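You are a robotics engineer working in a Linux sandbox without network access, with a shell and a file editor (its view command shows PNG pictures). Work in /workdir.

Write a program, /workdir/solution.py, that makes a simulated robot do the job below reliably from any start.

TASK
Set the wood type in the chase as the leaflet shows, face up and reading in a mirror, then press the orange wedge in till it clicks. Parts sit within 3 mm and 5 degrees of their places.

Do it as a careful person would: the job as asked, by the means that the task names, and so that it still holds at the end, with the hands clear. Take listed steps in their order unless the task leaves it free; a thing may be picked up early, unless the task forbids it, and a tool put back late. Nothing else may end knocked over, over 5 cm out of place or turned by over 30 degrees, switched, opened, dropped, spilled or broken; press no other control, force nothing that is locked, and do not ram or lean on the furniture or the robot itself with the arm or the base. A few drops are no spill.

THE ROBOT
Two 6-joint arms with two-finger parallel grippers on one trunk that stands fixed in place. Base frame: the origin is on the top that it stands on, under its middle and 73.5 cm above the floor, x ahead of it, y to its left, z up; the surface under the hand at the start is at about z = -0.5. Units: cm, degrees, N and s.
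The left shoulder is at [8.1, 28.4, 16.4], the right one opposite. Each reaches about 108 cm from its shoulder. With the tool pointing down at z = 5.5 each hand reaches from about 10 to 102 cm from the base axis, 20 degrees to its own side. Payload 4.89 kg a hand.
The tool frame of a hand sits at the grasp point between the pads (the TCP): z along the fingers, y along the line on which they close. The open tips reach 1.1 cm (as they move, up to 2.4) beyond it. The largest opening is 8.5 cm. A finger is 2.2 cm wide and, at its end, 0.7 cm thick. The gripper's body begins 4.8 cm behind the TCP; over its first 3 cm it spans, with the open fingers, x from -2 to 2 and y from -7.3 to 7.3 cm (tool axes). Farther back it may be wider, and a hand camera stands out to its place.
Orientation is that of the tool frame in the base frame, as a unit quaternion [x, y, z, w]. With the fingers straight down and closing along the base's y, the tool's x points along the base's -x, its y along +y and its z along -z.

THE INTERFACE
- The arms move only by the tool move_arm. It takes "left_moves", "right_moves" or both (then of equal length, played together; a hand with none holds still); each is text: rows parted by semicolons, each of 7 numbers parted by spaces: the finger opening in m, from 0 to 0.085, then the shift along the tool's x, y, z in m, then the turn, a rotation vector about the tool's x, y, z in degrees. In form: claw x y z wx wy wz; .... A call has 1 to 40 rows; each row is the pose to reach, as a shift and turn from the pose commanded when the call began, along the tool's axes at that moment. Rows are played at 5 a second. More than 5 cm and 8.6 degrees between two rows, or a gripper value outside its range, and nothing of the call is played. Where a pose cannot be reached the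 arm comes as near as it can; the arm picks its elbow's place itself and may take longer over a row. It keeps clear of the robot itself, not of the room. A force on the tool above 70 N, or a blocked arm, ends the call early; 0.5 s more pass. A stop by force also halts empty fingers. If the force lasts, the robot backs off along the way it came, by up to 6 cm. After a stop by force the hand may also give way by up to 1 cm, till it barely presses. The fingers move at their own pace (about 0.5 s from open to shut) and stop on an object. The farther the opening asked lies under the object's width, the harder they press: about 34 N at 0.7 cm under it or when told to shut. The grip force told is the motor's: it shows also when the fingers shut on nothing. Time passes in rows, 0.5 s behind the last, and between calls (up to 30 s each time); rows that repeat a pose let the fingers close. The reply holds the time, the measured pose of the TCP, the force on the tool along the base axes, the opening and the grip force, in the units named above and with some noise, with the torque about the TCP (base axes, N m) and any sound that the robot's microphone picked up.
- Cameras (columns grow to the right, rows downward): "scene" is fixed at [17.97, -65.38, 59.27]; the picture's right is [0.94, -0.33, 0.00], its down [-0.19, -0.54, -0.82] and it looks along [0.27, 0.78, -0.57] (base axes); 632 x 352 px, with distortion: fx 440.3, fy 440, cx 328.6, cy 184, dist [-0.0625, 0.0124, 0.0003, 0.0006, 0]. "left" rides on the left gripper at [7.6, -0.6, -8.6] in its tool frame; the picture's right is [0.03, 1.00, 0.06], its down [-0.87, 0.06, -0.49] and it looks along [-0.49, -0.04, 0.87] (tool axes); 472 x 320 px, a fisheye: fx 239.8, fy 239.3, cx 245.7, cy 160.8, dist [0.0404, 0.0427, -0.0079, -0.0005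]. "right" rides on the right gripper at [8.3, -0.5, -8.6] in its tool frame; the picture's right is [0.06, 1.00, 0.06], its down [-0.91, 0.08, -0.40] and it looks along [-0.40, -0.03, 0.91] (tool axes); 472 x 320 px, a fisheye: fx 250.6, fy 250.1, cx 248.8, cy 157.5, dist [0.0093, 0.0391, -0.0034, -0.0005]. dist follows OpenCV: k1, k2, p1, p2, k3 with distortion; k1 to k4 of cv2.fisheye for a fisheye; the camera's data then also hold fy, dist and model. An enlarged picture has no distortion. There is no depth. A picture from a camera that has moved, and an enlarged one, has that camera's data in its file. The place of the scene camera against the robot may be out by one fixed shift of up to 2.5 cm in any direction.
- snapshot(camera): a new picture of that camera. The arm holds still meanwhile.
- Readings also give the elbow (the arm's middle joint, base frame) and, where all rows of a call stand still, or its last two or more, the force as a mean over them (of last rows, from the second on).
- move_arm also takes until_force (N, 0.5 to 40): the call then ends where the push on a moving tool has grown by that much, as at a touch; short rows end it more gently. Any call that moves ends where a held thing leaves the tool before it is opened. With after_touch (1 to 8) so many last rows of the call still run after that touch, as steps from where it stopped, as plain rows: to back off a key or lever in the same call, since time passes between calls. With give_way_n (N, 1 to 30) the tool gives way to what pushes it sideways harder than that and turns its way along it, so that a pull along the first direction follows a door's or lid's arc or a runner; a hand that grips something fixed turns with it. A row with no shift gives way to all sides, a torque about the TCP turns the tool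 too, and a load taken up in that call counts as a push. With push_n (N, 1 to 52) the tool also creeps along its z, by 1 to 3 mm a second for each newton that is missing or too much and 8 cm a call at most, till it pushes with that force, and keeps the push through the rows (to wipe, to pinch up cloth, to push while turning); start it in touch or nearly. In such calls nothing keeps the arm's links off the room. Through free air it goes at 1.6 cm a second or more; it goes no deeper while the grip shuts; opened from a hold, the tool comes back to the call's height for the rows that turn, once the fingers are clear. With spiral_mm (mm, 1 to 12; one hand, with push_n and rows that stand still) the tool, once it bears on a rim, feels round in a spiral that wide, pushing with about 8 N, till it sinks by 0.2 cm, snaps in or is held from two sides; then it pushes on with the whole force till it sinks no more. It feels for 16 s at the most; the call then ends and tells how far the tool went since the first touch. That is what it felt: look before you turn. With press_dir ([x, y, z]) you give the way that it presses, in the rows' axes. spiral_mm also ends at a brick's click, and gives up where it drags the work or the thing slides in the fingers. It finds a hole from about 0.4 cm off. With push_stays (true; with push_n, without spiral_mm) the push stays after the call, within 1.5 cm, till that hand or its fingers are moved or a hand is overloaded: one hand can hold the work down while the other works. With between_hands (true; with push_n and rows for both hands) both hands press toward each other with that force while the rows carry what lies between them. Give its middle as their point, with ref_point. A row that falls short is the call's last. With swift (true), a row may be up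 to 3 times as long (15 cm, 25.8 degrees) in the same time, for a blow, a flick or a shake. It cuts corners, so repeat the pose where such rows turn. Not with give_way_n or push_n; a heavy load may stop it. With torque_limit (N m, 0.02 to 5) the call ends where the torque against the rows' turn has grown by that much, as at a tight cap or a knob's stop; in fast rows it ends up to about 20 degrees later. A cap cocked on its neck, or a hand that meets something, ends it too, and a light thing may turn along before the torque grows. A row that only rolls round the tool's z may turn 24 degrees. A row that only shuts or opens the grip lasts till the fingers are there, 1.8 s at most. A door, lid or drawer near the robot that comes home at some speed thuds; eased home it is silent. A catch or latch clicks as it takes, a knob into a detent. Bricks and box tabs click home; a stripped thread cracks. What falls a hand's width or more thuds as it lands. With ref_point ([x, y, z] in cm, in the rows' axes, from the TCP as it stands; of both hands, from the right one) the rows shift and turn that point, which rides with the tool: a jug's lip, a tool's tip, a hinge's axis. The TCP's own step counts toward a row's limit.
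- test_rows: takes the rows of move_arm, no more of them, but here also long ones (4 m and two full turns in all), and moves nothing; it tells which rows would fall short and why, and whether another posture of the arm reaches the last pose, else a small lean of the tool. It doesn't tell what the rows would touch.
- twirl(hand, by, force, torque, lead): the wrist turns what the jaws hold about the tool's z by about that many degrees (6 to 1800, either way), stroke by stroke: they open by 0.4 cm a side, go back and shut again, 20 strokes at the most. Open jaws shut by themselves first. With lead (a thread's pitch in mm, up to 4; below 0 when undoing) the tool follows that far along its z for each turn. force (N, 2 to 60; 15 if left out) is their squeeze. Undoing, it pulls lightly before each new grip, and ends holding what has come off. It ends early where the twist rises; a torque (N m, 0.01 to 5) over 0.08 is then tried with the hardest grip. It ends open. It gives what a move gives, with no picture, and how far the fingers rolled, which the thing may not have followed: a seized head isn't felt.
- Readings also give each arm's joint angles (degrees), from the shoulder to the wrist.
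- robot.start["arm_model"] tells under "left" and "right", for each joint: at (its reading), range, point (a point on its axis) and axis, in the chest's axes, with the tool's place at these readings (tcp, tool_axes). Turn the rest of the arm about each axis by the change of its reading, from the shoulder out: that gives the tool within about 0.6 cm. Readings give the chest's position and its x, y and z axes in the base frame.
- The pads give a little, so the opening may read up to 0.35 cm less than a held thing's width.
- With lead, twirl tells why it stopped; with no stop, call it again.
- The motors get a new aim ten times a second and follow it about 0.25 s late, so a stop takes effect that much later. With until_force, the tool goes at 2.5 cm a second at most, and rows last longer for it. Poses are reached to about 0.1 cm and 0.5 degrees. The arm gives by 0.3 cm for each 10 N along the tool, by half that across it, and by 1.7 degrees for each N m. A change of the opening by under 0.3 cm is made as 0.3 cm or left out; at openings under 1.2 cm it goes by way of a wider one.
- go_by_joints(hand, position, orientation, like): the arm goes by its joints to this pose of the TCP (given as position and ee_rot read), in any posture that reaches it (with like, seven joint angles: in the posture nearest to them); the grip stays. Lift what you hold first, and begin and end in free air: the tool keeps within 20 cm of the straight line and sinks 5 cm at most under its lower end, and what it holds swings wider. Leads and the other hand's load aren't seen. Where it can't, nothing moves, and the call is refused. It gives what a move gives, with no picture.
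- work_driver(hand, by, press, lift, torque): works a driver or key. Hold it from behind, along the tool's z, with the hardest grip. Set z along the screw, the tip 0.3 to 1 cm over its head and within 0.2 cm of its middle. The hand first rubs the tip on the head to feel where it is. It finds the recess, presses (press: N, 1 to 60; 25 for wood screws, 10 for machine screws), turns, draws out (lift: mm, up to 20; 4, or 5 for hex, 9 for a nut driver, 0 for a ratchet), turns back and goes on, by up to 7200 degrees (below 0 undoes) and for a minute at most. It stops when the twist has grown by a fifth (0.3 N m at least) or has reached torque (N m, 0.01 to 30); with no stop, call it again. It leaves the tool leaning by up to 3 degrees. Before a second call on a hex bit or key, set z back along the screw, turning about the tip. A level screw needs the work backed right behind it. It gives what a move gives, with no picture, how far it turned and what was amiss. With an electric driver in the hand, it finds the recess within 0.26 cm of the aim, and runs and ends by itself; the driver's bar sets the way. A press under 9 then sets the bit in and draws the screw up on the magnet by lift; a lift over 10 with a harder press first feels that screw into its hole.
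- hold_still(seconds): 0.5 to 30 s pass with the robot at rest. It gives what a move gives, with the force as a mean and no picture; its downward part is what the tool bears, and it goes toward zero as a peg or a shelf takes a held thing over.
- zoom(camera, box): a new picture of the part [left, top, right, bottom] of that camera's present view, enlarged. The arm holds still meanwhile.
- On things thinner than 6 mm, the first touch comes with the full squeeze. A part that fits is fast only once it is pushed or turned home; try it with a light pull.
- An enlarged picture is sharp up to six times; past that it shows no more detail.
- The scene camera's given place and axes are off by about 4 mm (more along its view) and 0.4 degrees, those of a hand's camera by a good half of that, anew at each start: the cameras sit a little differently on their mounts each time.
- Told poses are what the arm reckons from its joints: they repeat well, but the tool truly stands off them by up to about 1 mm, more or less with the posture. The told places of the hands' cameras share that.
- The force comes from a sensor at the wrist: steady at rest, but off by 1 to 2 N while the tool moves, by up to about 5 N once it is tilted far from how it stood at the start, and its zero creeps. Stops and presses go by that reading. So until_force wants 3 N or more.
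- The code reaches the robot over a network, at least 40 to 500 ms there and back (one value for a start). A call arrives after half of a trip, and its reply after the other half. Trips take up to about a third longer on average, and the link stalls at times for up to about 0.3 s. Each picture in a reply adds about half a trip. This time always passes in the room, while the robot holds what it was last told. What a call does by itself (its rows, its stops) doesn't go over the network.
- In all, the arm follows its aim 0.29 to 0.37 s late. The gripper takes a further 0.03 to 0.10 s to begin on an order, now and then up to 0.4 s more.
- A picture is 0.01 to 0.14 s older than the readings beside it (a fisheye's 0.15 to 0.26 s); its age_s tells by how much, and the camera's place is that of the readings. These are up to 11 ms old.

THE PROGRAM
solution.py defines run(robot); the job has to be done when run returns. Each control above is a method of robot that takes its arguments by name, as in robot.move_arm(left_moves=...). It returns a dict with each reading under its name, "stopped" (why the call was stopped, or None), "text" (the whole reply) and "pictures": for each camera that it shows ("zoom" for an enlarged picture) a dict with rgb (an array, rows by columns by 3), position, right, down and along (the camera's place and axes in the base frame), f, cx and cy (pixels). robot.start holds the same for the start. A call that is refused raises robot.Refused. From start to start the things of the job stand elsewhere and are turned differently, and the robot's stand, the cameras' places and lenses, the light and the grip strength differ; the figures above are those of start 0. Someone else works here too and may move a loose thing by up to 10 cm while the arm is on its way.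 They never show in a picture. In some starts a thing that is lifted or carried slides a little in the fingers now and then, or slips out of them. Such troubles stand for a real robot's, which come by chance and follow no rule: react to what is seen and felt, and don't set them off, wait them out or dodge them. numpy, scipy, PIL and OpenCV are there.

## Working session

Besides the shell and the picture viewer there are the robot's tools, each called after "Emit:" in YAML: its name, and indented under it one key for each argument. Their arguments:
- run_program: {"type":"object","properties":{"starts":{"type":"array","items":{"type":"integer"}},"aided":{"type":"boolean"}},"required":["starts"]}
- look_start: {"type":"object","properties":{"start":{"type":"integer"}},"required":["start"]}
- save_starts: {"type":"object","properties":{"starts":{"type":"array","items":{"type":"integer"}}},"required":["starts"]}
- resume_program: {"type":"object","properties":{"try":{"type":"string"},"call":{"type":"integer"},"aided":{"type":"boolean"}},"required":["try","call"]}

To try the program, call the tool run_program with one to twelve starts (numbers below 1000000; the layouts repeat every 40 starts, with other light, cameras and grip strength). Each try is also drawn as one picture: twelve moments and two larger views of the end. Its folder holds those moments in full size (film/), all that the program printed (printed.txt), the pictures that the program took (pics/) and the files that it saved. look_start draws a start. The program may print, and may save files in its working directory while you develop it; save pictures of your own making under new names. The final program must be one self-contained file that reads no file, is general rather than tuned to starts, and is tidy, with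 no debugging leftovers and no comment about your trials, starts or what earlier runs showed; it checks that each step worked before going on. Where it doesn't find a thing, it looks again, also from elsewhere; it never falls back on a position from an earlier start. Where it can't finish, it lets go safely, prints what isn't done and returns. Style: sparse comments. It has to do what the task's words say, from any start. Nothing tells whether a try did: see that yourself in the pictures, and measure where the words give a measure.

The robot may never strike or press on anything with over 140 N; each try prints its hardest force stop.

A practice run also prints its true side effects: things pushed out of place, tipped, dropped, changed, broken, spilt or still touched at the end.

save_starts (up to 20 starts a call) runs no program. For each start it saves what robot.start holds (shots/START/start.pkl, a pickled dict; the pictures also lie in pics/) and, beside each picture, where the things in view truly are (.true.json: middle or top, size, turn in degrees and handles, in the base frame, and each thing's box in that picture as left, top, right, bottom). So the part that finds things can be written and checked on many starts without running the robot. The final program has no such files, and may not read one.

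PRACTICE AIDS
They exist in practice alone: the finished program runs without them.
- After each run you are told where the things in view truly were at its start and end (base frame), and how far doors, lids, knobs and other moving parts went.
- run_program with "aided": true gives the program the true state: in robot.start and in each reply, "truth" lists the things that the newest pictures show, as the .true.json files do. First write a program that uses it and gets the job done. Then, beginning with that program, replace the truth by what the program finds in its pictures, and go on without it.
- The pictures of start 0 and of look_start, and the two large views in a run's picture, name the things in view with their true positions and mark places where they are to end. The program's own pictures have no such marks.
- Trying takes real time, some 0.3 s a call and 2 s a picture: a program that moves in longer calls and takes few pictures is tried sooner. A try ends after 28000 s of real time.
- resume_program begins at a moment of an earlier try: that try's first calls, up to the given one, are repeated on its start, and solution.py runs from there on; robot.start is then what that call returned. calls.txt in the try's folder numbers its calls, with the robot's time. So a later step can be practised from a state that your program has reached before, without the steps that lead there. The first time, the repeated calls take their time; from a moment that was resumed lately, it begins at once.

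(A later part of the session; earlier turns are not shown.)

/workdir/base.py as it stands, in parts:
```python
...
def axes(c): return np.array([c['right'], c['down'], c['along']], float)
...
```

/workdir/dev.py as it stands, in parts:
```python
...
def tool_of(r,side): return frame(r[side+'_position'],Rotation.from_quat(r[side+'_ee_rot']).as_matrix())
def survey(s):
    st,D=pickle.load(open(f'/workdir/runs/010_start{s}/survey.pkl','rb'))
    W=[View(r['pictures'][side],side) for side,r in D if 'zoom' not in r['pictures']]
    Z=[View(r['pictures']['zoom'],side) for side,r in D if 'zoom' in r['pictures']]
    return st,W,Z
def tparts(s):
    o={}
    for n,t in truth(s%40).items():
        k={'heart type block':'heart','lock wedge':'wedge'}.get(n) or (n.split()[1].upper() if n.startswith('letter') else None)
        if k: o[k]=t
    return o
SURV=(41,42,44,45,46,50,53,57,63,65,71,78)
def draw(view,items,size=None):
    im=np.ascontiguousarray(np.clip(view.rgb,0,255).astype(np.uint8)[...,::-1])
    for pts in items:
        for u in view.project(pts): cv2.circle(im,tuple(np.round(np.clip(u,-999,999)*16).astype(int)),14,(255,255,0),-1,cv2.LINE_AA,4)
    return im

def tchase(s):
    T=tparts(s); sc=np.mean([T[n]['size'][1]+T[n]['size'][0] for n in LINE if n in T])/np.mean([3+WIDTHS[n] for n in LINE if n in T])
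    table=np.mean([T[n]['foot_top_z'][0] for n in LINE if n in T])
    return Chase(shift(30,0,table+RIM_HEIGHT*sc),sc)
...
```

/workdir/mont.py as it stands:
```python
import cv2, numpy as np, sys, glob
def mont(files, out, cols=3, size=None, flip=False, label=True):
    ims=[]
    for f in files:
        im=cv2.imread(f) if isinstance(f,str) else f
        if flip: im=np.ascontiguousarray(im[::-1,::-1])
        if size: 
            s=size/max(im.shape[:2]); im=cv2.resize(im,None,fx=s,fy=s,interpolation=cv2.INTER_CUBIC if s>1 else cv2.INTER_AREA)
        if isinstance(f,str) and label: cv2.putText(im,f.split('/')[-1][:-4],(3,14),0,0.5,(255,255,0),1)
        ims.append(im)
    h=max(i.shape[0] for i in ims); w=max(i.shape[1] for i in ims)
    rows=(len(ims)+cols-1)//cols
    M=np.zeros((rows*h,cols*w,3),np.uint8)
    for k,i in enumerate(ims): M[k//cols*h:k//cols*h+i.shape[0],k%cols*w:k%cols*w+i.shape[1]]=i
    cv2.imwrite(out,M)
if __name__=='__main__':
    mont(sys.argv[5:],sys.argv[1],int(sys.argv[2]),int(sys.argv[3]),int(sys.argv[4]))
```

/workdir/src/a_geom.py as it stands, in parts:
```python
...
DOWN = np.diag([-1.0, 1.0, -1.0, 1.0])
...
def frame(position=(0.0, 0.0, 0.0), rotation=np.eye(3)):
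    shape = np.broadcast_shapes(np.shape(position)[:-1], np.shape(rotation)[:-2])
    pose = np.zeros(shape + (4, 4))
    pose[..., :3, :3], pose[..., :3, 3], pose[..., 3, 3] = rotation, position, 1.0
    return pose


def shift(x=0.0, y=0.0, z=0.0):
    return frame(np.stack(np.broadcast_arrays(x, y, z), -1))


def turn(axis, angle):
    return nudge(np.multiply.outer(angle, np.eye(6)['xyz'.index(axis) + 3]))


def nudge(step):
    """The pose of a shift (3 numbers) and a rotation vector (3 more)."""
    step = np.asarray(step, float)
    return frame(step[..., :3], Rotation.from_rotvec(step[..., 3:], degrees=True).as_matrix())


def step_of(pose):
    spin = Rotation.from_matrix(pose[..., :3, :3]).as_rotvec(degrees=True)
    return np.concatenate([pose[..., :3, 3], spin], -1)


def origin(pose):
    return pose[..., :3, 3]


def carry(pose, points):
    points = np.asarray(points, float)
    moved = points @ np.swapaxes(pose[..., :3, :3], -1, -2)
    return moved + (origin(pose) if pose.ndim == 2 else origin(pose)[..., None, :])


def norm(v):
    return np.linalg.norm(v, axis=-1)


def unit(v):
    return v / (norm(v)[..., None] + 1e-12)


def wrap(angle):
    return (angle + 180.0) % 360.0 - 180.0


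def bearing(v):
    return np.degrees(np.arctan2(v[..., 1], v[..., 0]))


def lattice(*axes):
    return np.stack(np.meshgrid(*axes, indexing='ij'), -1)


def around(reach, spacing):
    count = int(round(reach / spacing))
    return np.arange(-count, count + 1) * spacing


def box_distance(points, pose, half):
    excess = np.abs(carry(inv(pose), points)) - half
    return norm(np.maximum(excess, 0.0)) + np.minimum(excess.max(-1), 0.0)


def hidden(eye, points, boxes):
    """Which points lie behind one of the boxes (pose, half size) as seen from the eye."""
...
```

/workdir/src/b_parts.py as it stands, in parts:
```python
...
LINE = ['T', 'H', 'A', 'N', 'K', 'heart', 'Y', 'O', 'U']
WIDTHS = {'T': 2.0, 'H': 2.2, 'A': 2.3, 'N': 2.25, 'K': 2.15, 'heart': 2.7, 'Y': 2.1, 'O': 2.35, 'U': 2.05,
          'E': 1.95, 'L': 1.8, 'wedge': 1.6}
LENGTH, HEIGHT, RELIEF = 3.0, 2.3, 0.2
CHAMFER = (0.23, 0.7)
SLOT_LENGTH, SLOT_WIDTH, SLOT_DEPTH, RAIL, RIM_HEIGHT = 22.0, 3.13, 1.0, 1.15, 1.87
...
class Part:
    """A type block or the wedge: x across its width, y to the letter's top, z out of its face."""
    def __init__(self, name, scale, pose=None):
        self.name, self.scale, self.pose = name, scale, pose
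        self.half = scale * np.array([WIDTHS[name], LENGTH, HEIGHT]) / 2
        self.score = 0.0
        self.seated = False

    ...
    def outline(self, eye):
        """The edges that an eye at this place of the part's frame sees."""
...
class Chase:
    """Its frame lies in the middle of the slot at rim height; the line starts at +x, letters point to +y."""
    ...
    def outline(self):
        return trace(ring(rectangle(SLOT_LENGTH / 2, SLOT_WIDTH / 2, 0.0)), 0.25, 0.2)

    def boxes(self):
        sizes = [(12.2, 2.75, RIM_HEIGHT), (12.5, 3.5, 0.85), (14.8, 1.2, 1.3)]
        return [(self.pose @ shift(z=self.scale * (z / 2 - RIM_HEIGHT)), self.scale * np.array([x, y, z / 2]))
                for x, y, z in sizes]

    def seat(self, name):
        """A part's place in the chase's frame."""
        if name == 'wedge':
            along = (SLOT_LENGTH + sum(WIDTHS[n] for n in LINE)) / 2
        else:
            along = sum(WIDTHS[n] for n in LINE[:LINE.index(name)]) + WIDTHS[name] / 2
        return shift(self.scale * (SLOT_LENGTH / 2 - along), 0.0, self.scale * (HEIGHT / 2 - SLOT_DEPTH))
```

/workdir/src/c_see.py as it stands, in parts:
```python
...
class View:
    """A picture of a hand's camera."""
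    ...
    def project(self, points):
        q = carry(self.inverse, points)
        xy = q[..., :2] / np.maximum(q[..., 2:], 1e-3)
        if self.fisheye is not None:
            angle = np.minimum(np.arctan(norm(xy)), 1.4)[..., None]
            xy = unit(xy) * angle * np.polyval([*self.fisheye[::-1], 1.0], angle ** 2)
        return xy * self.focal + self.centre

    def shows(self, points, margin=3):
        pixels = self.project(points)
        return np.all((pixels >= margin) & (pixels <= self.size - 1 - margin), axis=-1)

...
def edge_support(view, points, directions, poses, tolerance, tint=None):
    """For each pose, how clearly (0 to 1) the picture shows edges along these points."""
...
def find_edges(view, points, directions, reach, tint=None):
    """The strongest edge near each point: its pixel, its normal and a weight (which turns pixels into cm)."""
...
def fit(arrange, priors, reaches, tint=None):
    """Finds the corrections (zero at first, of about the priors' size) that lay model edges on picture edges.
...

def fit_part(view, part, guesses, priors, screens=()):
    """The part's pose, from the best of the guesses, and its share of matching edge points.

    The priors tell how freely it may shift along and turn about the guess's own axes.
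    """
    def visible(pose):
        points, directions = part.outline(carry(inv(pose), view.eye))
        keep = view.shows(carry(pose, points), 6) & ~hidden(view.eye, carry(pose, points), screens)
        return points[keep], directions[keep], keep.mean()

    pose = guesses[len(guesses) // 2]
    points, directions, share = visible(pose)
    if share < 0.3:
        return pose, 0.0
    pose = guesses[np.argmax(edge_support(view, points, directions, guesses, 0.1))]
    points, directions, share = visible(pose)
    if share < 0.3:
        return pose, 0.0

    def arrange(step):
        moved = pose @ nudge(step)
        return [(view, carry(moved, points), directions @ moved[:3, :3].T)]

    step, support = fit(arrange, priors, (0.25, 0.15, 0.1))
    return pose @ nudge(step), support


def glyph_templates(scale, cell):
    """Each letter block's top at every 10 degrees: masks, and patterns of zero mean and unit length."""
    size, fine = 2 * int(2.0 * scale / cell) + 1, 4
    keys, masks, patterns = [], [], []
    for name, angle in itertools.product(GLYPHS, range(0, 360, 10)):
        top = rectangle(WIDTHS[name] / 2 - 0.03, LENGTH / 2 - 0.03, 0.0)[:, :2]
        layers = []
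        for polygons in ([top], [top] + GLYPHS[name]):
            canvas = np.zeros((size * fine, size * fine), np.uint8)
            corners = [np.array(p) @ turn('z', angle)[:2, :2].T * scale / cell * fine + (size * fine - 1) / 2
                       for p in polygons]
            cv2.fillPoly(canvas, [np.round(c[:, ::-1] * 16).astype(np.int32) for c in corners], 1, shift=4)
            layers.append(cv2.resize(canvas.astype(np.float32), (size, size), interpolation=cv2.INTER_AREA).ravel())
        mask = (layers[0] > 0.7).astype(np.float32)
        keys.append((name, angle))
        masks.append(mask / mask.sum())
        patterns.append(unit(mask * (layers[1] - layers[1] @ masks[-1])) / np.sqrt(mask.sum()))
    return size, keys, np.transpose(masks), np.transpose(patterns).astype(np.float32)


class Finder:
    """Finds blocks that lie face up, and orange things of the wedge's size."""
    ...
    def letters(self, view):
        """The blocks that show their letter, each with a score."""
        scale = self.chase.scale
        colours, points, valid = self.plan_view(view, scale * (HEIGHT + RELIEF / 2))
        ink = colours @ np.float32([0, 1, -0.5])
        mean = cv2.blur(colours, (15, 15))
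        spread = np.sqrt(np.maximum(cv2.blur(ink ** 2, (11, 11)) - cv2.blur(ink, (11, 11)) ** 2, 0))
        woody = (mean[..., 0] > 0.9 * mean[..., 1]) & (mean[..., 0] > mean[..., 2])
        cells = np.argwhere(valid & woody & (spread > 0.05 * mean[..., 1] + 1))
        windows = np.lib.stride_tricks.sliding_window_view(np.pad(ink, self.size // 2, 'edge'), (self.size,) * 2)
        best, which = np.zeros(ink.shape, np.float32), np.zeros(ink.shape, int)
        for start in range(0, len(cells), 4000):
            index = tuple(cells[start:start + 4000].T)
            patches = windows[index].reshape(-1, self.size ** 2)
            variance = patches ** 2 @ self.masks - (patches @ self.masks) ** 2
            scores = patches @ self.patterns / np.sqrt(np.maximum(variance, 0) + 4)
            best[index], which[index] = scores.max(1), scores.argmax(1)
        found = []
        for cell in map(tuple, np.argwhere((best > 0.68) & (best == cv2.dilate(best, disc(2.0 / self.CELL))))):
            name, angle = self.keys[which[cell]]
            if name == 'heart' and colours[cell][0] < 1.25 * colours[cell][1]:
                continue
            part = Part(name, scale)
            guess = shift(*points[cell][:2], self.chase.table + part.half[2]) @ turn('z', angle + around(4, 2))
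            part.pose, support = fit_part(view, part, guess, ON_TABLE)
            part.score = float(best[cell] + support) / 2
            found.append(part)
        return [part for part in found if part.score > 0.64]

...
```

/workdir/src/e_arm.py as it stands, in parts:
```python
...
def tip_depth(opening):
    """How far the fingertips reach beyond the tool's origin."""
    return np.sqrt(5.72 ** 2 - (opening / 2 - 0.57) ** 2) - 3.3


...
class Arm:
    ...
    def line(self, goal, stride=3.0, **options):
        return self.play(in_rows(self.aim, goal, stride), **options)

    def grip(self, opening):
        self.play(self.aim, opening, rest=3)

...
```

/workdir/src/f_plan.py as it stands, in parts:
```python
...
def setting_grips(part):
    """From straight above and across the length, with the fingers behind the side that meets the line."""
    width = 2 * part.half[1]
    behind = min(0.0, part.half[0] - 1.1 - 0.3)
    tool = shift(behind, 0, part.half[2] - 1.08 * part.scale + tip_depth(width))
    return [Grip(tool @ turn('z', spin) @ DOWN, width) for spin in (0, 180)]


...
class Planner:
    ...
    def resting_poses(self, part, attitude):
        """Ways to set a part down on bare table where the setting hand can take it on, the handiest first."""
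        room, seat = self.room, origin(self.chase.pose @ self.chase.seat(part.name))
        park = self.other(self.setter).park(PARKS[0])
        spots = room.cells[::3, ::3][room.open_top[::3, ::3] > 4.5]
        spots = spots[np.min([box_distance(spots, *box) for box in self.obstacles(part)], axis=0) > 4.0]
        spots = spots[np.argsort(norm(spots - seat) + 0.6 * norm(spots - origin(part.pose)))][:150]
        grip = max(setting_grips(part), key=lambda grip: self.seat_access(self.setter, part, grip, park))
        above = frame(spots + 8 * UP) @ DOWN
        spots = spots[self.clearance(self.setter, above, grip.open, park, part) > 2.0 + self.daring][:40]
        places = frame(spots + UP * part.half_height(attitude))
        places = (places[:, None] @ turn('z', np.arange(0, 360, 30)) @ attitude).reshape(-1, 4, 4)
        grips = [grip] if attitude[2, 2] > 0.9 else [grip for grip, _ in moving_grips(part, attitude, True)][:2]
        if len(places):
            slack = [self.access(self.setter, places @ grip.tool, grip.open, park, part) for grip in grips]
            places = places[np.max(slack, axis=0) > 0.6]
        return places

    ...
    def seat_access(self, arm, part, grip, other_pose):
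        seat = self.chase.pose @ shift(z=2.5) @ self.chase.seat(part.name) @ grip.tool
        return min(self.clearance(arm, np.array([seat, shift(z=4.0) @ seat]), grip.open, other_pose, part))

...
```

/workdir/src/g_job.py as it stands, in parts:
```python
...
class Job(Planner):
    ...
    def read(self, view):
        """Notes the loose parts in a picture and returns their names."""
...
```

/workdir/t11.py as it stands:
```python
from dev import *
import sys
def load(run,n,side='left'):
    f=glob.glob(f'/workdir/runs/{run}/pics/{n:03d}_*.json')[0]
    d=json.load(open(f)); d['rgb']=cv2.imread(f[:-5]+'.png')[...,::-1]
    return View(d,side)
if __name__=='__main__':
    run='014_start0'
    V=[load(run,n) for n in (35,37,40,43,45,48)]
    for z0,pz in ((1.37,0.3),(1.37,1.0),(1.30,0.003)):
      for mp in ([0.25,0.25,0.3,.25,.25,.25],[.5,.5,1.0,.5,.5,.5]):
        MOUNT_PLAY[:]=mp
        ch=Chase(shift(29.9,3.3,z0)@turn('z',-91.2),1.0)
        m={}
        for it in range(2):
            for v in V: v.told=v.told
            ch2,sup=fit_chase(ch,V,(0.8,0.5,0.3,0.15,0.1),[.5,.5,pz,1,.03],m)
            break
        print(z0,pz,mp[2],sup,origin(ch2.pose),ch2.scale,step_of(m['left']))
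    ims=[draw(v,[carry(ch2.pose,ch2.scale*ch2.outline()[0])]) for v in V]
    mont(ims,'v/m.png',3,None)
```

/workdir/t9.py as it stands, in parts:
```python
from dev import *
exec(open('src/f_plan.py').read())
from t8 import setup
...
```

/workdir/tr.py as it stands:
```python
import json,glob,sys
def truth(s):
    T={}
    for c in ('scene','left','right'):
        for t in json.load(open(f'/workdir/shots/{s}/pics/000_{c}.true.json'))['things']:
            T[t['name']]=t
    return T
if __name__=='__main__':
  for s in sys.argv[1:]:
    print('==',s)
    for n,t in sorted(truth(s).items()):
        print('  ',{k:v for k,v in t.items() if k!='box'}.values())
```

View /workdir/v/m.png

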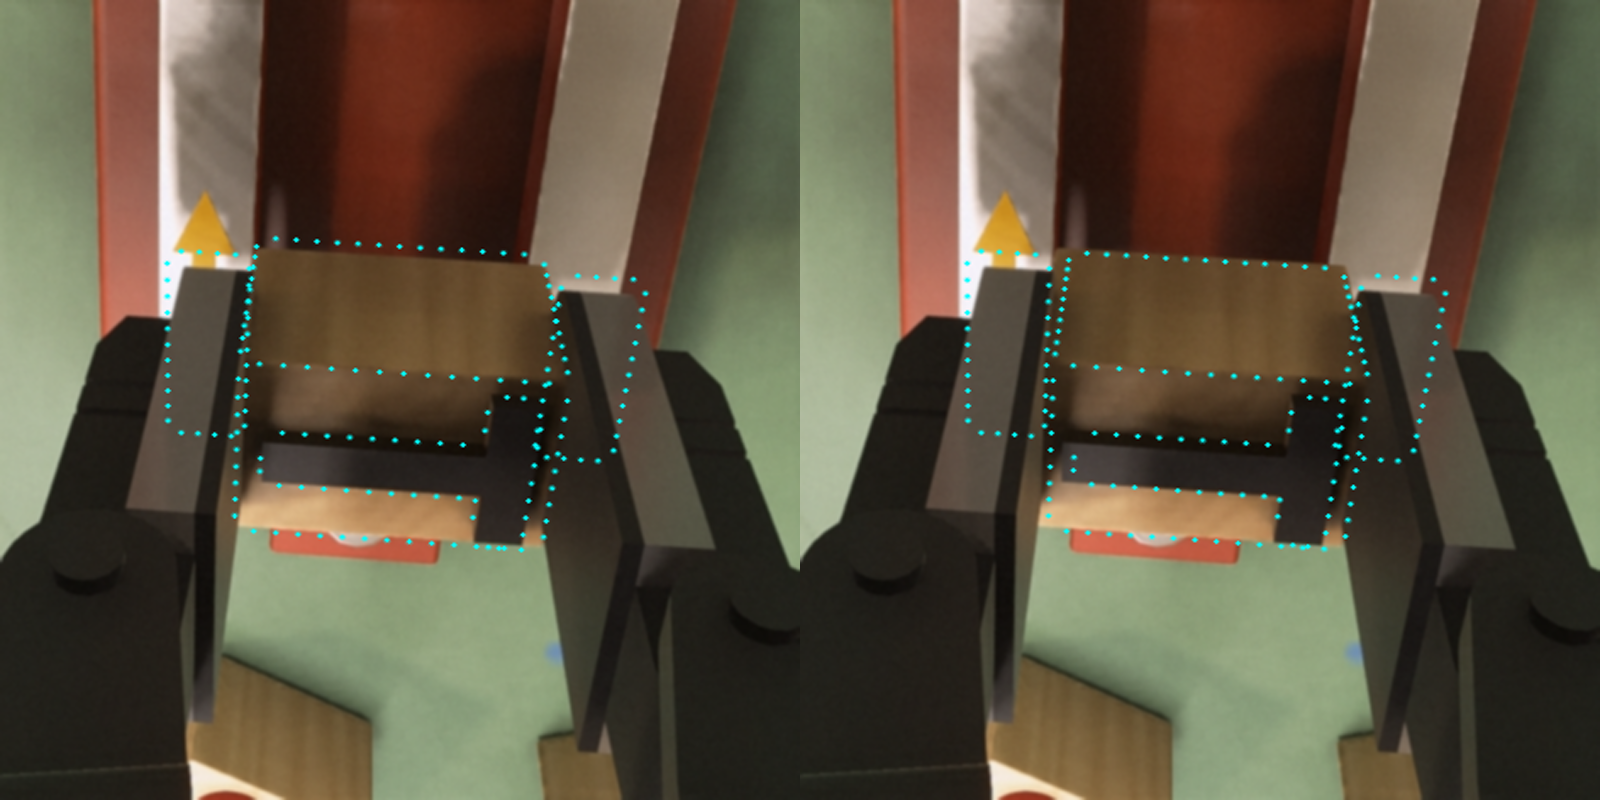

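```bash
cd /workdir && cat > t12.py <<'E'
from t11 import *
run='014_start0'
mount=nudge([-0.25,-0.063,-0.138,-0.234,-0.094,-0.21])
v=load(run,69).mount(mount)
st=pickle.load(open('shots/0/start.pkl','rb'))
br=inv(tool_of(st,'left'))@View(st['pictures']['left'],'left').told
tool=v.told@inv(br)
part=Part('T',1.0)
width=3.0
g=shift(min(0,1-1.4),0,1.15-1.08+tip_depth(3))@turn('z',180)@DOWN
nom=tool@inv(g)
fingers=[(tool @ shift(0, side * (width / 2 + 0.75), tip_depth(width) - 3.0), np.array([1.25, 0.82, 3.1])) for side in (1,-1)]
rng=np.random.default_rng(0)
for k in range(10):
    d=rng.uniform(-1,1,6)*[.5,.03,.5,0,10,0]*(k>0)
    pose=nom@nudge(d)
    across=np.abs(np.round(g[:3,1]))
    sight=unit(np.cross(tool[:3,1],origin(pose)-v.eye))
    sl=lattice(around(0.9,0.07),around(21,3)).reshape(-1,2)
    guesses=frame(sl[:,:1]*sight)@pose@nudge(np.c_[np.zeros((len(sl),3)),sl[:,1:]*across])
    t=time.time()
    seen,sup=fit_part(v,part,guesses,[*(0.3-0.22*across),*(0.5+2.5*across)],fingers)
    print(d,'->',round(sup,2),step_of(inv(nom)@seen),round(time.time()-t,2))
E
python3 t12.py
```

```text
[ 0. -0. -0. -0.  0.  0.] -> 0.69 [ -0.857   0.086   0.252  -0.179 -14.607  -0.038] 0.04
[ 0.107  0.014  0.044  0.     6.317 -0.   ] -> 0.68 [ -0.853   0.092   0.258  -0.149 -14.56   -0.043] 0.04
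[ 0.357 -0.028  0.23  -0.     7.264  0.   ] -> 0.49 [ 0.018  0.093  1.077 -0.021 20.672  0.139] 0.04
[-0.2   -0.005 -0.472 -0.     3.412  0.   ] -> 0.82 [-1.1   -0.095 -0.358 -0.214  2.171  0.125] 0.04
[ 0.115 -0.007  0.497  0.     3.711  0.   ] -> 0.55 [ 0.044  0.087  1.114 -0.073 20.963  0.113] 0.04
[ 0.188 -0.007 -0.365  0.     0.507 -0.   ] -> 0.83 [-1.104  0.186 -0.362 -0.172  2.182  0.137] 0.04
[-0.014  0.023  0.434 -0.     1.431 -0.   ] -> 0.69 [-0.468  0.122  0.675 -0.18   4.94  -0.011] 0.04
[ 0.094 -0.01  -0.108  0.    -5.457  0.   ] -> 0.67 [-0.473  0.12   0.666 -0.204  4.905  0.026] 0.04
[-0.416  0.02   0.287 -0.     7.53  -0.   ] -> 0.61 [ -0.875   0.054   0.224  -0.082 -15.817   0.054] 0.04
[-0.164 -0.021 -0.05   0.    -5.387 -0.   ] -> 0.72 [ -0.859   0.039   0.248  -0.205 -14.685  -0.03 ] 0.04
```

```bash
cd /workdir && cat >> t12.py <<'E'
pose=nom
sl=lattice(around(0.9,0.07),around(21,3)).reshape(-1,2)
guesses=frame(sl[:,:1]*sight)@pose@nudge(np.c_[np.zeros((len(sl),3)),sl[:,1:]*across])
pts,dirs=part.outline(carry(inv(pose),v.eye))
keep=~hidden(v.eye,carry(pose,pts),fingers)
print(keep.mean())
s=edge_support(v,pts[keep],dirs[keep],guesses,0.1).reshape(-1,15)
print((s*100).astype(int))
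best=guesses[np.argmax(s)]
mont([draw(v,[carry(pose,pts[keep])]),draw(v,[carry(best,pts[keep])])],'v/m.png',2,700)
E
python3 t12.py | tail -29
```

```text
[-0.164 -0.021 -0.05   0.    -5.387 -0.   ] -> 0.72 [ -0.859   0.039   0.248  -0.205 -14.685  -0.03 ] 0.04
0.8392857142857143
[[35 41 44 46 47 41 36 29 27 32 38 37 38 40 36]
 [49 52 52 53 49 44 39 39 43 45 41 39 38 34 28]
 [49 48 50 44 41 39 41 45 50 48 46 41 34 31 31]
 [40 39 34 32 31 35 39 44 45 47 46 45 39 34 34]
 [40 37 34 33 36 37 42 45 47 44 44 41 40 42 34]
 [38 36 36 39 40 42 46 44 37 35 32 33 39 40 37]
 [32 36 38 40 41 45 42 32 28 24 24 30 33 34 43]
 [35 36 33 36 39 34 24 24 24 25 29 28 27 35 39]
 [33 30 34 36 31 23 23 23 27 29 29 29 34 33 30]
 [32 33 32 29 22 23 25 28 30 29 33 36 34 29 25]
 [34 34 32 26 27 31 32 33 31 37 37 34 29 25 29]
 [36 36 33 35 36 35 34 34 38 37 32 27 24 28 30]
 [37 36 35 36 35 32 36 37 35 29 24 22 28 30 28]
 [32 29 30 27 29 32 33 30 26 22 21 28 32 32 32]
 [25 24 25 26 28 28 27 25 22 23 30 37 35 33 33]
 [29 28 28 29 29 28 25 24 27 34 40 35 33 30 30]
 [35 35 36 36 34 31 29 30 33 37 34 29 32 32 27]
 [35 36 36 34 31 30 30 30 33 30 30 33 31 27 25]
 [35 33 30 27 27 27 30 36 36 33 32 28 23 23 22]
 [35 33 32 33 32 32 38 39 33 30 25 21 22 20 19]
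 [29 30 31 29 28 35 36 30 28 24 22 22 20 20 21]
 [27 26 24 24 31 33 28 25 22 22 23 22 21 23 26]
 [24 23 23 30 33 27 23 21 21 23 22 22 25 28 26]
 [24 23 29 33 27 22 21 22 22 21 21 25 29 29 26]
 [23 28 32 27 22 21 22 21 20 21 25 30 30 27 24]
 [25 30 26 21 21 21 20 20 21 27 32 31 27 23 20]
 [29 27 22 21 21 21 21 24 30 33 31 26 22 18 16]]
```

View /workdir/v/m.png

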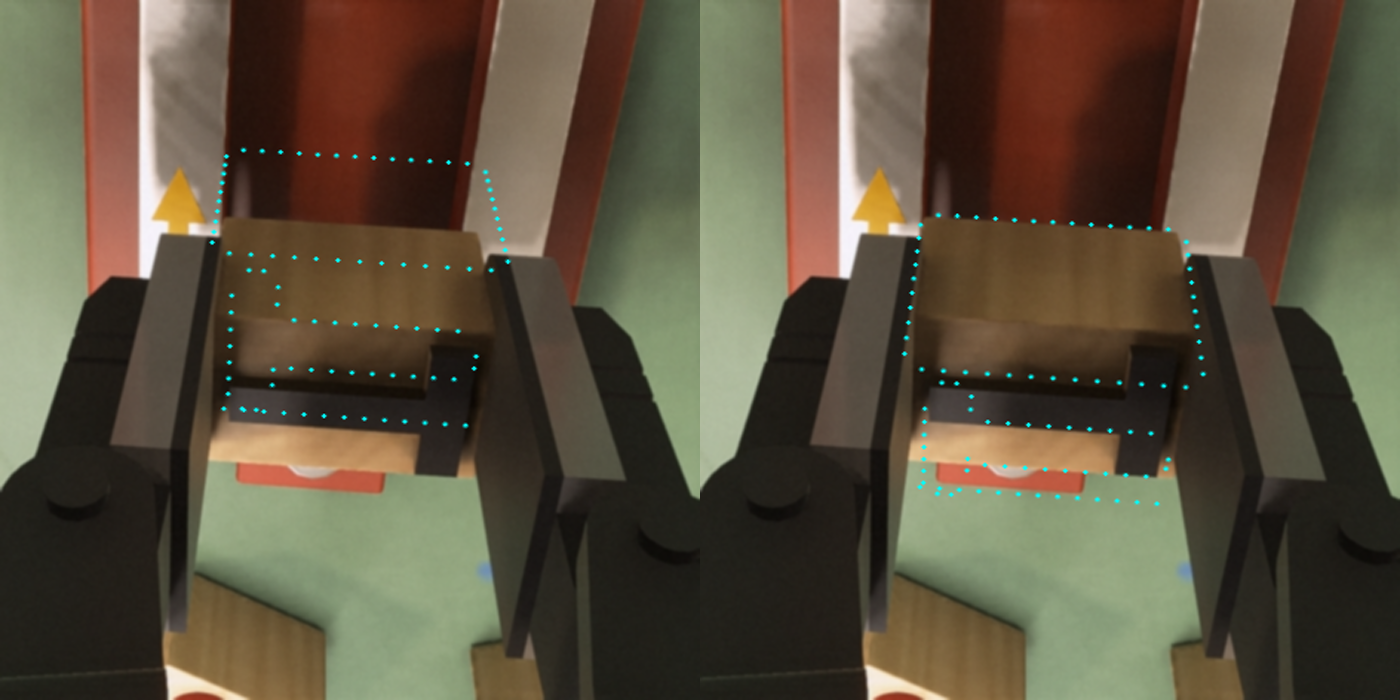

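```bash
cd /workdir && sed -i "s/@turn('z',180)@DOWN/@DOWN/" t12.py && python3 t12.py
```

```text
[ 0. -0. -0. -0.  0.  0.] -> 0.99 [ 0.317  0.101 -0.384  0.078 -2.042  0.086] 0.04
[ 0.107  0.014  0.044  0.     6.317 -0.   ] -> 0.96 [ 0.317  0.1   -0.383  0.063 -2.038  0.087] 0.04
[ 0.357 -0.028  0.23  -0.     7.264  0.   ] -> 0.96 [ 0.32   0.103 -0.388  0.078 -2.012  0.086] 0.04
[-0.2   -0.005 -0.472 -0.     3.412  0.   ] -> 0.96 [ 0.325  0.105 -0.395  0.086 -1.995  0.092] 0.04
[ 0.115 -0.007  0.497  0.     3.711  0.   ] -> 0.68 [ 0.065 -0.026  0.242 -0.021 14.891  0.015] 0.04
[ 0.188 -0.007 -0.365  0.     0.507 -0.   ] -> 0.95 [ 0.327  0.103 -0.397  0.042 -1.985  0.085] 0.04
[-0.014  0.023  0.434 -0.     1.431 -0.   ] -> 0.7 [ 0.066  0.012  0.24   0.02  15.002  0.04 ] 0.04
[ 0.094 -0.01  -0.108  0.    -5.457  0.   ] -> 0.95 [ 0.323  0.104 -0.392  0.087 -2.004  0.089] 0.04
[-0.416  0.02   0.287 -0.     7.53  -0.   ] -> 0.96 [ 0.293  0.088 -0.345 -0.055 -2.27   0.058] 0.04
[-0.164 -0.021 -0.05   0.    -5.387 -0.   ] -> 0.96 [ 0.314  0.101 -0.379  0.091 -2.079  0.084] 0.04
0.6875
[[25 24 27 23 20 23 18 19 24 22 20 19 19 20 18]
 [28 25 25 27 22 20 20 16 18 24 20 19 18 20 23]
 [25 27 23 25 27 22 23 19 15 19 25 23 16 18 21]
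 [19 23 27 24 28 29 23 27 19 15 20 25 25 17 18]
 [18 18 24 28 28 28 31 24 30 23 16 21 27 25 20]
 [29 20 19 25 29 31 28 32 25 30 24 18 21 27 25]
 [32 31 22 19 23 28 32 30 30 27 30 24 21 24 29]
 [35 35 32 23 18 20 26 31 34 28 27 29 22 23 27]
 [41 40 38 34 26 20 19 25 31 37 35 29 29 25 25]
 [35 40 41 39 36 31 25 23 27 36 43 45 47 44 32]
 [27 31 38 41 38 39 36 33 34 37 46 56 55 57 55]
 [26 28 35 37 44 44 47 45 41 38 38 42 51 51 55]
 [31 26 30 42 51 59 54 48 42 38 30 30 33 42 43]
 [27 32 33 40 47 53 60 56 48 44 41 33 32 34 39]
 [25 37 39 33 32 36 41 52 52 42 44 42 36 31 31]
 [38 32 36 33 23 20 22 28 42 45 37 39 37 34 27]
 [41 36 25 25 25 21 19 21 24 36 39 34 33 35 33]
 [34 32 30 24 24 25 24 19 18 21 31 34 31 29 32]
 [22 27 31 33 29 24 28 27 23 19 21 28 31 30 32]
 [17 19 27 32 35 33 26 31 31 32 25 27 32 32 32]
 [22 17 17 24 30 35 34 30 31 33 36 33 34 35 33]
 [25 23 17 15 20 26 31 32 30 27 32 35 33 37 34]
 [29 30 25 17 15 18 22 26 27 27 25 22 28 26 31]
 [28 30 33 30 19 17 18 22 24 24 23 22 21 19 22]
 [25 23 29 33 32 26 23 21 22 23 22 22 22 23 26]
 [25 28 27 26 32 30 24 24 24 27 28 28 28 28 29]
 [19 24 29 30 29 25 22 20 22 23 25 27 27 26 25]]
```

```bash
cd /workdir && cat >> t12.py <<'E'
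seen,sup=fit_part(v,part,guesses,[*(0.3-0.22*across),*(0.5+2.5*across)],fingers)
ims=[]
for p in (nom,seen):
    px,nr,w=find_edges(v,carry(p,pts[keep]),dirs[keep]@p[:3,:3].T,0.15)
    im=cv2.resize(np.clip(v.rgb*1.8,0,255).astype(np.uint8)[...,::-1],None,fx=3,fy=3,interpolation=cv2.INTER_CUBIC)
    for a,b in zip(v.project(carry(p,pts[keep])),px):
        cv2.circle(im,tuple(np.int32(a*3+1.5)),2,(255,255,0),-1); cv2.circle(im,tuple(np.int32(b*3+1.5)),2,(0,0,255),-1)
    ims.append(im[380:1020,330:1100])
mont(ims,'v/m.png',2,None)
E
python3 t12.py >/dev/null
```

```text
(no output)
```

View /workdir/v/m.png

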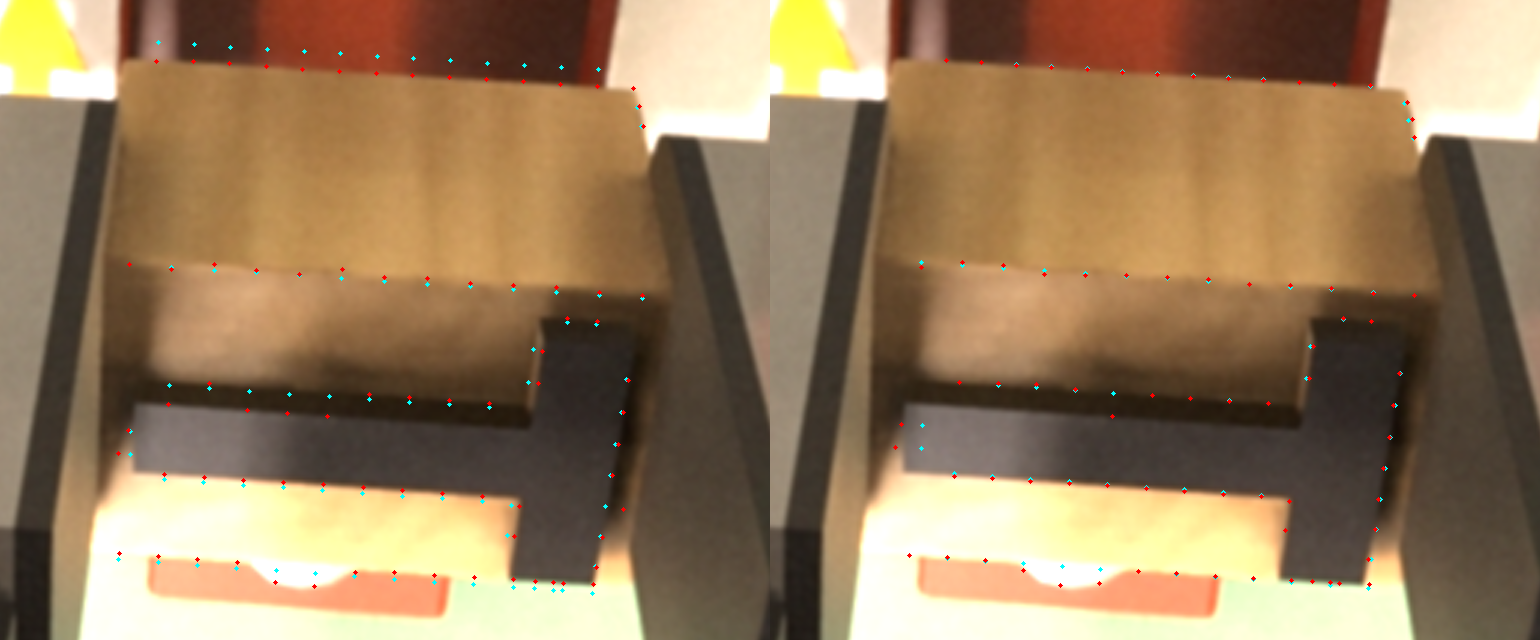

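```bash
cd /workdir && cat > t13.py <<'E'
from t11 import *
run='014_start0'
mount=nudge([-0.25,-0.063,-0.138,-0.234,-0.094,-0.21])
table=-0.57
ch=Chase(shift(30.02,3.17,1.3)@turn('z',-91.26),1.0)
F=Finder(ch)
ims=[]
for n,name in ((59,'T'),(81,'H'),(35,'K'),(43,'H'),(43,'T')):
    v=load(run,n).mount(mount)
    p=[q for q in F.letters(v) if q.name==name][0]
    pts,dirs=p.outline(carry(inv(p.pose),v.eye))
    wood=(np.abs(pts[:,0])>p.half[0]-.01)|(np.abs(pts[:,1])>p.half[1]-.01)
    bottom=pts[:,2]<-1.1; top=pts[:,2]>1.14; rel=pts[:,2]>1.2
    def arrange(x):
        q=pts.copy()
        q[wood,0]*=1+x[3]/p.half[0]; q[wood,1]*=1+x[4]/p.half[1]
        q[top&~rel,2]+=x[5]; q[rel,2]+=x[6]; q[bottom,2]+=x[7]
        m=shift(0,0,table+1.15-p.pose[2,3])@p.pose@nudge([x[0],x[1],0,0,0,x[2]])
        return [(v,carry(m,q),dirs@m[:3,:3].T)]
    x,s=fit(arrange,[.3,.3,3,.1,.1,.3,.3,.2],(0.25,.15,.1))
    print(n,name,round(s,2),'dx,dy',x[3:5],'top,relief,bottom',x[5:])
    if n in(59,81):
        P=arrange(x)[0][1]
        im=cv2.resize(np.clip(v.rgb*1.2,0,255).astype(np.uint8)[...,::-1],None,fx=4,fy=4,interpolation=cv2.INTER_CUBIC)
        for a in v.project(P): cv2.circle(im,tuple(np.int32(a*4+2)),2,(255,255,0),-1)
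        c=np.int32(v.project(origin(p.pose))*4)
        ims.append(im[c[1]-370:c[1]+370,c[0]-390:c[0]+390])
mont(ims,'v/m.png',2,None)
E
python3 t13.py
```

```text
59 T 0.98 dx,dy [0.006 0.011] top,relief,bottom [-0.12  -0.112  0.162]
81 H 0.89 dx,dy [-0.09   0.015] top,relief,bottom [-0.129 -0.146 -0.114]
35 K 0.87 dx,dy [0.008 0.01 ] top,relief,bottom [-0.183 -0.179  0.009]
43 H 0.93 dx,dy [0.012 0.012] top,relief,bottom [-0.16  -0.144  0.   ]
43 T 0.6 dx,dy [-0.021 -0.077] top,relief,bottom [ 0.47   0.177 -0.016]
```

View /workdir/v/m.png

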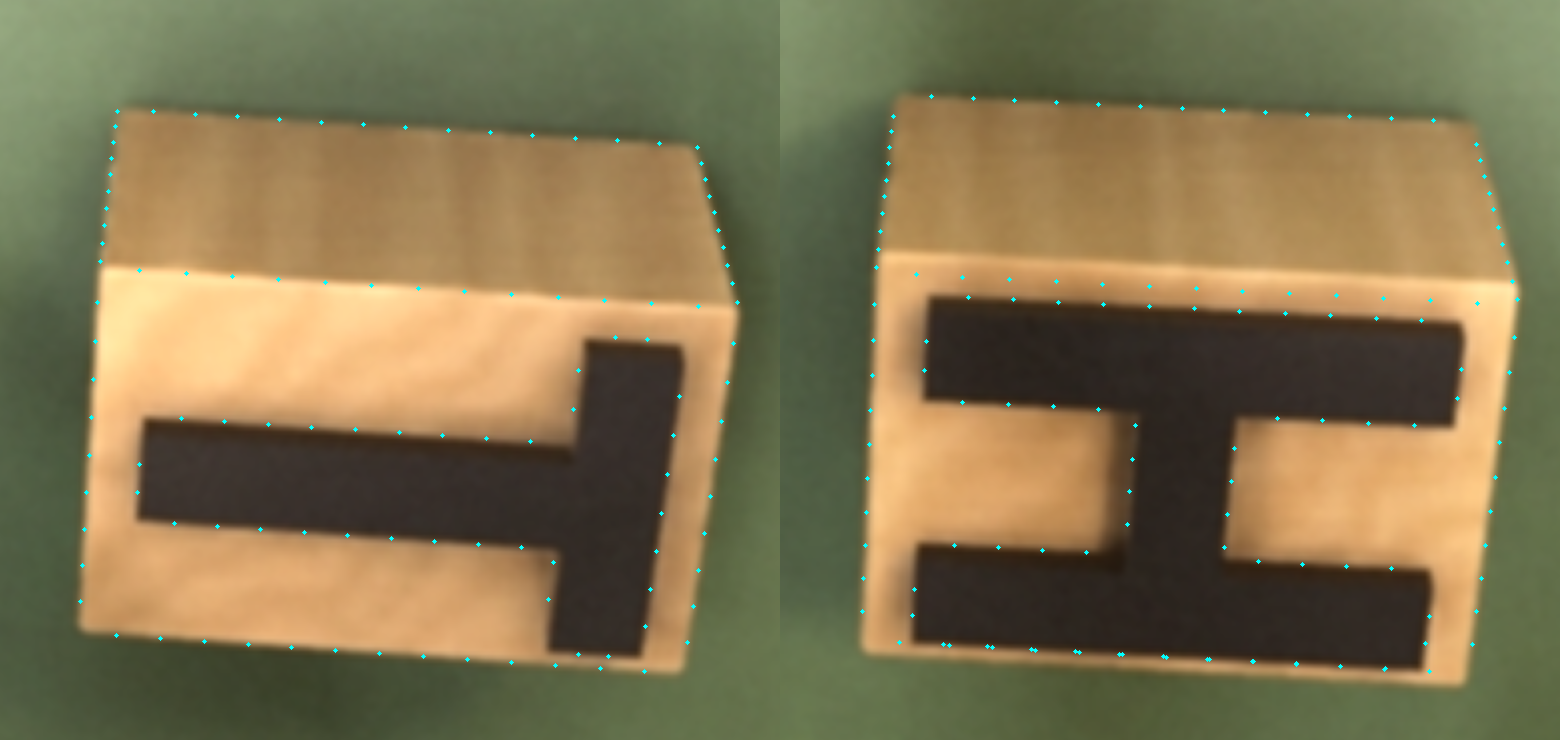

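```bash
cd /workdir && python3 - <<'E'
import re
p='src/b_parts.py'; s=open(p).read()
s=s.replace("LENGTH, HEIGHT, RELIEF = 3.0, 2.3, 0.2","LENGTH, HEIGHT, RELIEF = 3.0, 2.1, 0.2")
s=s.replace("self.half = scale * np.array([WIDTHS[name], LENGTH, HEIGHT]) / 2","self.half = scale * np.array([WIDTHS[name], LENGTH, HEIGHT + RELIEF * (name == 'wedge')]) / 2")
s=s.replace('''    def seat(self, name):
        """A part's place in the chase's frame."""
        if name == 'wedge':
            along = (SLOT_LENGTH + sum(WIDTHS[n] for n in LINE)) / 2
        else:
            along = sum(WIDTHS[n] for n in LINE[:LINE.index(name)]) + WIDTHS[name] / 2
        return shift(self.scale * (SLOT_LENGTH / 2 - along), 0.0, self.scale * (HEIGHT / 2 - SLOT_DEPTH))''','''    def seat(self, part):
        """A part's pose in the finished line."""
        if part.name == 'wedge':
            along = (SLOT_LENGTH + sum(WIDTHS[name] for name in LINE)) / 2
        else:
            along = sum(WIDTHS[name] for name in LINE[:LINE.index(part.name)]) + WIDTHS[part.name] / 2
        return self.pose @ shift(self.scale * (SLOT_LENGTH / 2 - along), 0.0, part.half[2] - self.scale * SLOT_DEPTH)''')
open(p,'w').write(s)
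p='src/f_plan.py'; s=open(p).read()
s=s.replace("part.half[2] - 1.08 * part.scale + tip_depth(width)","SLOT_DEPTH * part.scale + 0.2 - part.half[2] + tip_depth(width)")
s=s.replace("origin(self.chase.pose @ self.chase.seat(part.name))","origin(self.chase.seat(part))")
s=s.replace("self.chase.pose @ shift(z=2.5) @ self.chase.seat(part.name) @ grip.tool","shift(z=2.5) @ self.chase.seat(part) @ grip.tool")
open(p,'w').write(s)
E
sed -i "s/1.15-1.08+tip_depth/1.2-1.05+tip_depth/" t12.py; python3 t12.py | head -11; cat t6.py | head -40; ls t*.py; head -30 t5.py
```

```text
[ 0. -0. -0. -0.  0.  0.] -> 0.97 [ 0.083  0.041  0.037 -0.14  -0.149  0.065] 0.04
[ 0.107  0.014  0.044  0.     6.317 -0.   ] -> 0.97 [ 0.082  0.041  0.039 -0.135 -0.184  0.071] 0.04
[ 0.357 -0.028  0.23  -0.     7.264  0.   ] -> 0.97 [ 0.082  0.041  0.039 -0.132 -0.136  0.068] 0.04
[-0.2   -0.005 -0.472 -0.     3.412  0.   ] -> 0.97 [ 0.086  0.043  0.034 -0.125 -0.171  0.071] 0.04
[ 0.115 -0.007  0.497  0.     3.711  0.   ] -> 0.97 [ 0.077  0.04   0.046 -0.118 -0.205  0.062] 0.04
[ 0.188 -0.007 -0.365  0.     0.507 -0.   ] -> 0.98 [ 0.089  0.041  0.029 -0.145 -0.11   0.051] 0.04
[-0.014  0.023  0.434 -0.     1.431 -0.   ] -> 0.97 [ 0.078  0.041  0.045 -0.102 -0.194  0.063] 0.04
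[ 0.094 -0.01  -0.108  0.    -5.457  0.   ] -> 0.97 [ 0.084  0.042  0.036 -0.128 -0.139  0.071] 0.04
[-0.416  0.02   0.287 -0.     7.53  -0.   ] -> 0.7 [-0.063  0.019  0.358 -0.089 26.033  0.086] 0.04
[-0.164 -0.021 -0.05   0.    -5.387 -0.   ] -> 0.97 [ 0.08   0.04   0.041 -0.143 -0.188  0.062] 0.04
0.7
from dev import *
G=[];B=[];ims=[]
for s in SURV:
    st,W,Z=survey(s); T=tparts(s); c=tchase(s); F=Finder(c); t1=time.time()
    reds=[];miss=[]
    for v in Z:
        L=F.letters(v)
        for sc,n,p in L:
            P=Part(n,c.scale)
            gs=p@nudge(lattice([0],[0],[0],[0],[0],around(4,2)).reshape(-1,6))
            p2,sup=fit_part(v,P,gs,[.2,.2,.3,.01,.01,4])
            d={m:norm(np.array(t['centre'][:2])-p[:2,3]) for m,t in T.items()}; m=min(d,key=d.get)
            da=wrap(bearing(p2[:3,0])-T[m]['yaw']); da=wrap(2*da)/2 if n in 'HNO' else da
            if m==n and d[m]<.8 and abs(da)<10: 
                G.append((round(sup,2),round(sc,2),n,s,round(da,1)))
                if sup<.6: ims.append(draw(v,[carry(p2,P.outline(carry(inv(p2),v.eye))[0])]))
            else: B.append((round(sup,2),round(sc,2),n,s,m,round(d[m],1)))
        for n in LINE:
            if n in T and v.shows(np.array(T[n]['centre'])+[0,0,1.2],32) and n not in [l[1] for l in L]: miss.append(n)
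        for sc,p in F.red_spots(v):
            d={m:norm(np.array(t['centre'][:2])-p[:2]) for m,t in T.items()}; m=min(d,key=d.get)
            reds.append((round(sc,2),m if d[m]<1.5 else '-'))
    print(s,'%.1f'%(time.time()-t1),'MISS',miss,'RED',sorted(reds)[::-1][:6])
np.set_printoptions(legacy='1.25')
print(sorted(G)[:14]); print(np.median([g[0] for g in G]),np.std([g[4] for g in G])); print(sorted(B)[::-1][:10])
if ims: mont(ims[:6],'v/m1.png',3)
t1.py
t10.py
t11.py
t12.py
t13.py
t2.py
t3.py
t4.py
t5.py
t6.py
t7.py
t8.py
t9.py
t9f.py
tr.py
tri.py
import pickle,sys,glob; sys.path.insert(0,'src')
from a_geom import *
from mont import mont
ims=[]
for s in (41,42,44,45,46,50,53,57,63,65,71,78):
    st,D=pickle.load(open(f'runs/010_start{s}/survey.pkl','rb'))
    V=[View(o['pictures'][side]) for side,o in D if side in o['pictures']]
    for v in V[-3:-1]:
        f=np.log(cv2.GaussianBlur(v.rgb.astype(np.float32),(0,0),1.2)+8)
        g=f[...,1]-0.75*f[...,0]-0.25*f[...,2]
        fing=(v.rgb.max(2)<70)&(v.rgb.max(2)>15); fing[:240]=0
        ref=np.median(g[fing])
        im=cv2.applyColorMap(np.clip((g-ref+0.2)/0.7*255,0,255).astype(np.uint8),cv2.COLORMAP_TURBO)[::-1,::-1].copy()
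        cv2.putText(im,'%d %.2f'%(s,ref),(150,20),0,0.7,(255,255,255),2)
        ims.append(im)
mont(ims,'v/a.png',4,size=330)
```

```bash
cd /workdir && python3 - <<'E'
p='src/c_see.py'; s=open(p).read()
old=s[s.index("def fit_part("):s.index("def glyph_templates")]
new='''def fit_part(view, part, guesses, priors, screens=(), tries=1):
    """The part's pose, from the best few of the guesses, and its share of matching edge points.

    The priors tell how freely it may shift along and turn about a guess's own axes.
    """
    def visible(pose):
        points, directions = part.outline(carry(inv(pose), view.eye))
        keep = view.shows(carry(pose, points), 6) & ~hidden(view.eye, carry(pose, points), screens)
        return (points[keep], directions[keep]) if keep.mean() > 0.3 else None

    def arrange(step):
        moved = guess @ nudge(step)
        return [(view, carry(moved, edges[0]), edges[1] @ moved[:3, :3].T)]

    best = guesses[len(guesses) // 2], 0.0
    edges = visible(best[0])
    if edges is None:
        return best
    promise = edge_support(view, *edges, guesses, 0.1)
    for _ in range(min(tries, len(guesses))):
        guess = guesses[np.argmax(promise)]
        promise[np.all(np.abs(step_of(inv(guess) @ guesses)) < [0.2, 0.2, 0.2, 7, 7, 7], axis=1)] = 0.0
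        edges = visible(guess)
        if edges is not None:
            step, support = fit(arrange, priors, (0.2, 0.12, 0.1))
            if support > best[1]:
                best = guess @ nudge(step), support
    return best


'''
s=s.replace(old,new)
s=s.replace('''        found = []
        for cell in map(tuple, np.argwhere(peaks)):
            part = Part('wedge', self.chase.scale)''','''        found = []
        for cell in map(tuple, np.argwhere(peaks)):
            if min(box_distance(points[cell], *box) for box in self.chase.boxes()) < 0.5:
                continue
            part = Part('wedge', self.chase.scale)''')
open(p,'w').write(s)
E
cat > t6.py <<'E'
from dev import *
G=[];B=[]
for s in SURV:
    st,W,Z=survey(s); T=tparts(s); c=tchase(s); F=Finder(c); t1=time.time()
    miss=[]
    for v in Z:
        L=F.letters(v)
        for P in L:
            n,p=P.name,P.pose
            d={m:norm(np.array(t['centre'][:2])-p[:2,3]) for m,t in T.items()}; m=min(d,key=d.get)
            da=wrap(bearing(p[:3,0])-T[m]['yaw']); da=wrap(2*da)/2 if n in 'HNO' else da
            if m==n and d[m]<.8 and abs(da)<10: G.append((round(P.score,2),n,s,round(da,1)))
            else: B.append((round(P.score,2),n,s,m,round(d[m],1)))
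        for n in LINE:
            if n in T and v.shows(np.array(T[n]['centre'])+[0,0,1.2],32) and n not in [l.name for l in L]: miss.append(n)
    print(s,'%.1f'%(time.time()-t1),'MISS',miss)
print(sorted(G)[:14]); print(np.percentile([g[0] for g in G],[5,25,50]),np.std([g[3] for g in G])); print(sorted(B)[::-1][:10])
E
python3 t12.py | head -10; python3 t6.py
```

```text
[ 0. -0. -0. -0.  0.  0.] -> 0.96 [ 0.084  0.041  0.036 -0.148 -0.146  0.07 ] 0.04
[ 0.107  0.014  0.044  0.     6.317 -0.   ] -> 0.96 [ 0.084  0.042  0.036 -0.142 -0.18   0.069] 0.03
[ 0.357 -0.028  0.23  -0.     7.264  0.   ] -> 0.96 [ 0.083  0.042  0.037 -0.139 -0.128  0.068] 0.03
[-0.2   -0.005 -0.472 -0.     3.412  0.   ] -> 0.96 [ 0.087  0.044  0.032 -0.132 -0.163  0.073] 0.03
[ 0.115 -0.007  0.497  0.     3.711  0.   ] -> 0.96 [ 0.077  0.041  0.045 -0.125 -0.195  0.069] 0.03
[ 0.188 -0.007 -0.365  0.     0.507 -0.   ] -> 0.96 [ 0.091  0.042  0.026 -0.154 -0.104  0.048] 0.03
[-0.014  0.023  0.434 -0.     1.431 -0.   ] -> 0.97 [ 0.077  0.041  0.046 -0.103 -0.194  0.073] 0.03
[ 0.094 -0.01  -0.108  0.    -5.457  0.   ] -> 0.96 [ 0.085  0.043  0.034 -0.135 -0.128  0.073] 0.03
[-0.416  0.02   0.287 -0.     7.53  -0.   ] -> 0.7 [-0.063  0.018  0.358 -0.093 26.029  0.089] 0.04
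[-0.164 -0.021 -0.05   0.    -5.387 -0.   ] -> 0.96 [ 0.081  0.04   0.04  -0.151 -0.185  0.063] 0.03
41 0.7 MISS []
42 0.7 MISS []
44 0.6 MISS []
45 0.7 MISS []
46 0.8 MISS []
50 0.7 MISS []
53 0.6 MISS []
57 0.3 MISS []
63 0.6 MISS []
65 0.5 MISS []
71 0.7 MISS []
78 0.8 MISS []
[(0.74, 'L', 63, -0.0), (0.78, 'T', 53, 0.7), (0.79, 'U', 50, -0.4), (0.8, 'E', 41, -0.6), (0.8, 'Y', 46, -0.0), (0.8, 'Y', 53, 0.9), (0.81, 'H', 50, -0.5), (0.81, 'H', 63, 1.1), (0.81, 'K', 53, -0.1), (0.81, 'O', 63, -1.4), (0.82, 'K', 42, -0.5), (0.82, 'L', 45, -0.3), (0.82, 'N', 45, 1.3), (0.82, 'N', 63, -0.8)]
[0.8  0.84 0.86] 0.5769736571060542
[(0.75, 'L', 50, 'heart', 6.8), (0.71, 'E', 63, 'H', 12.8), (0.65, 'L', 65, 'wedge', 0.9)]
```

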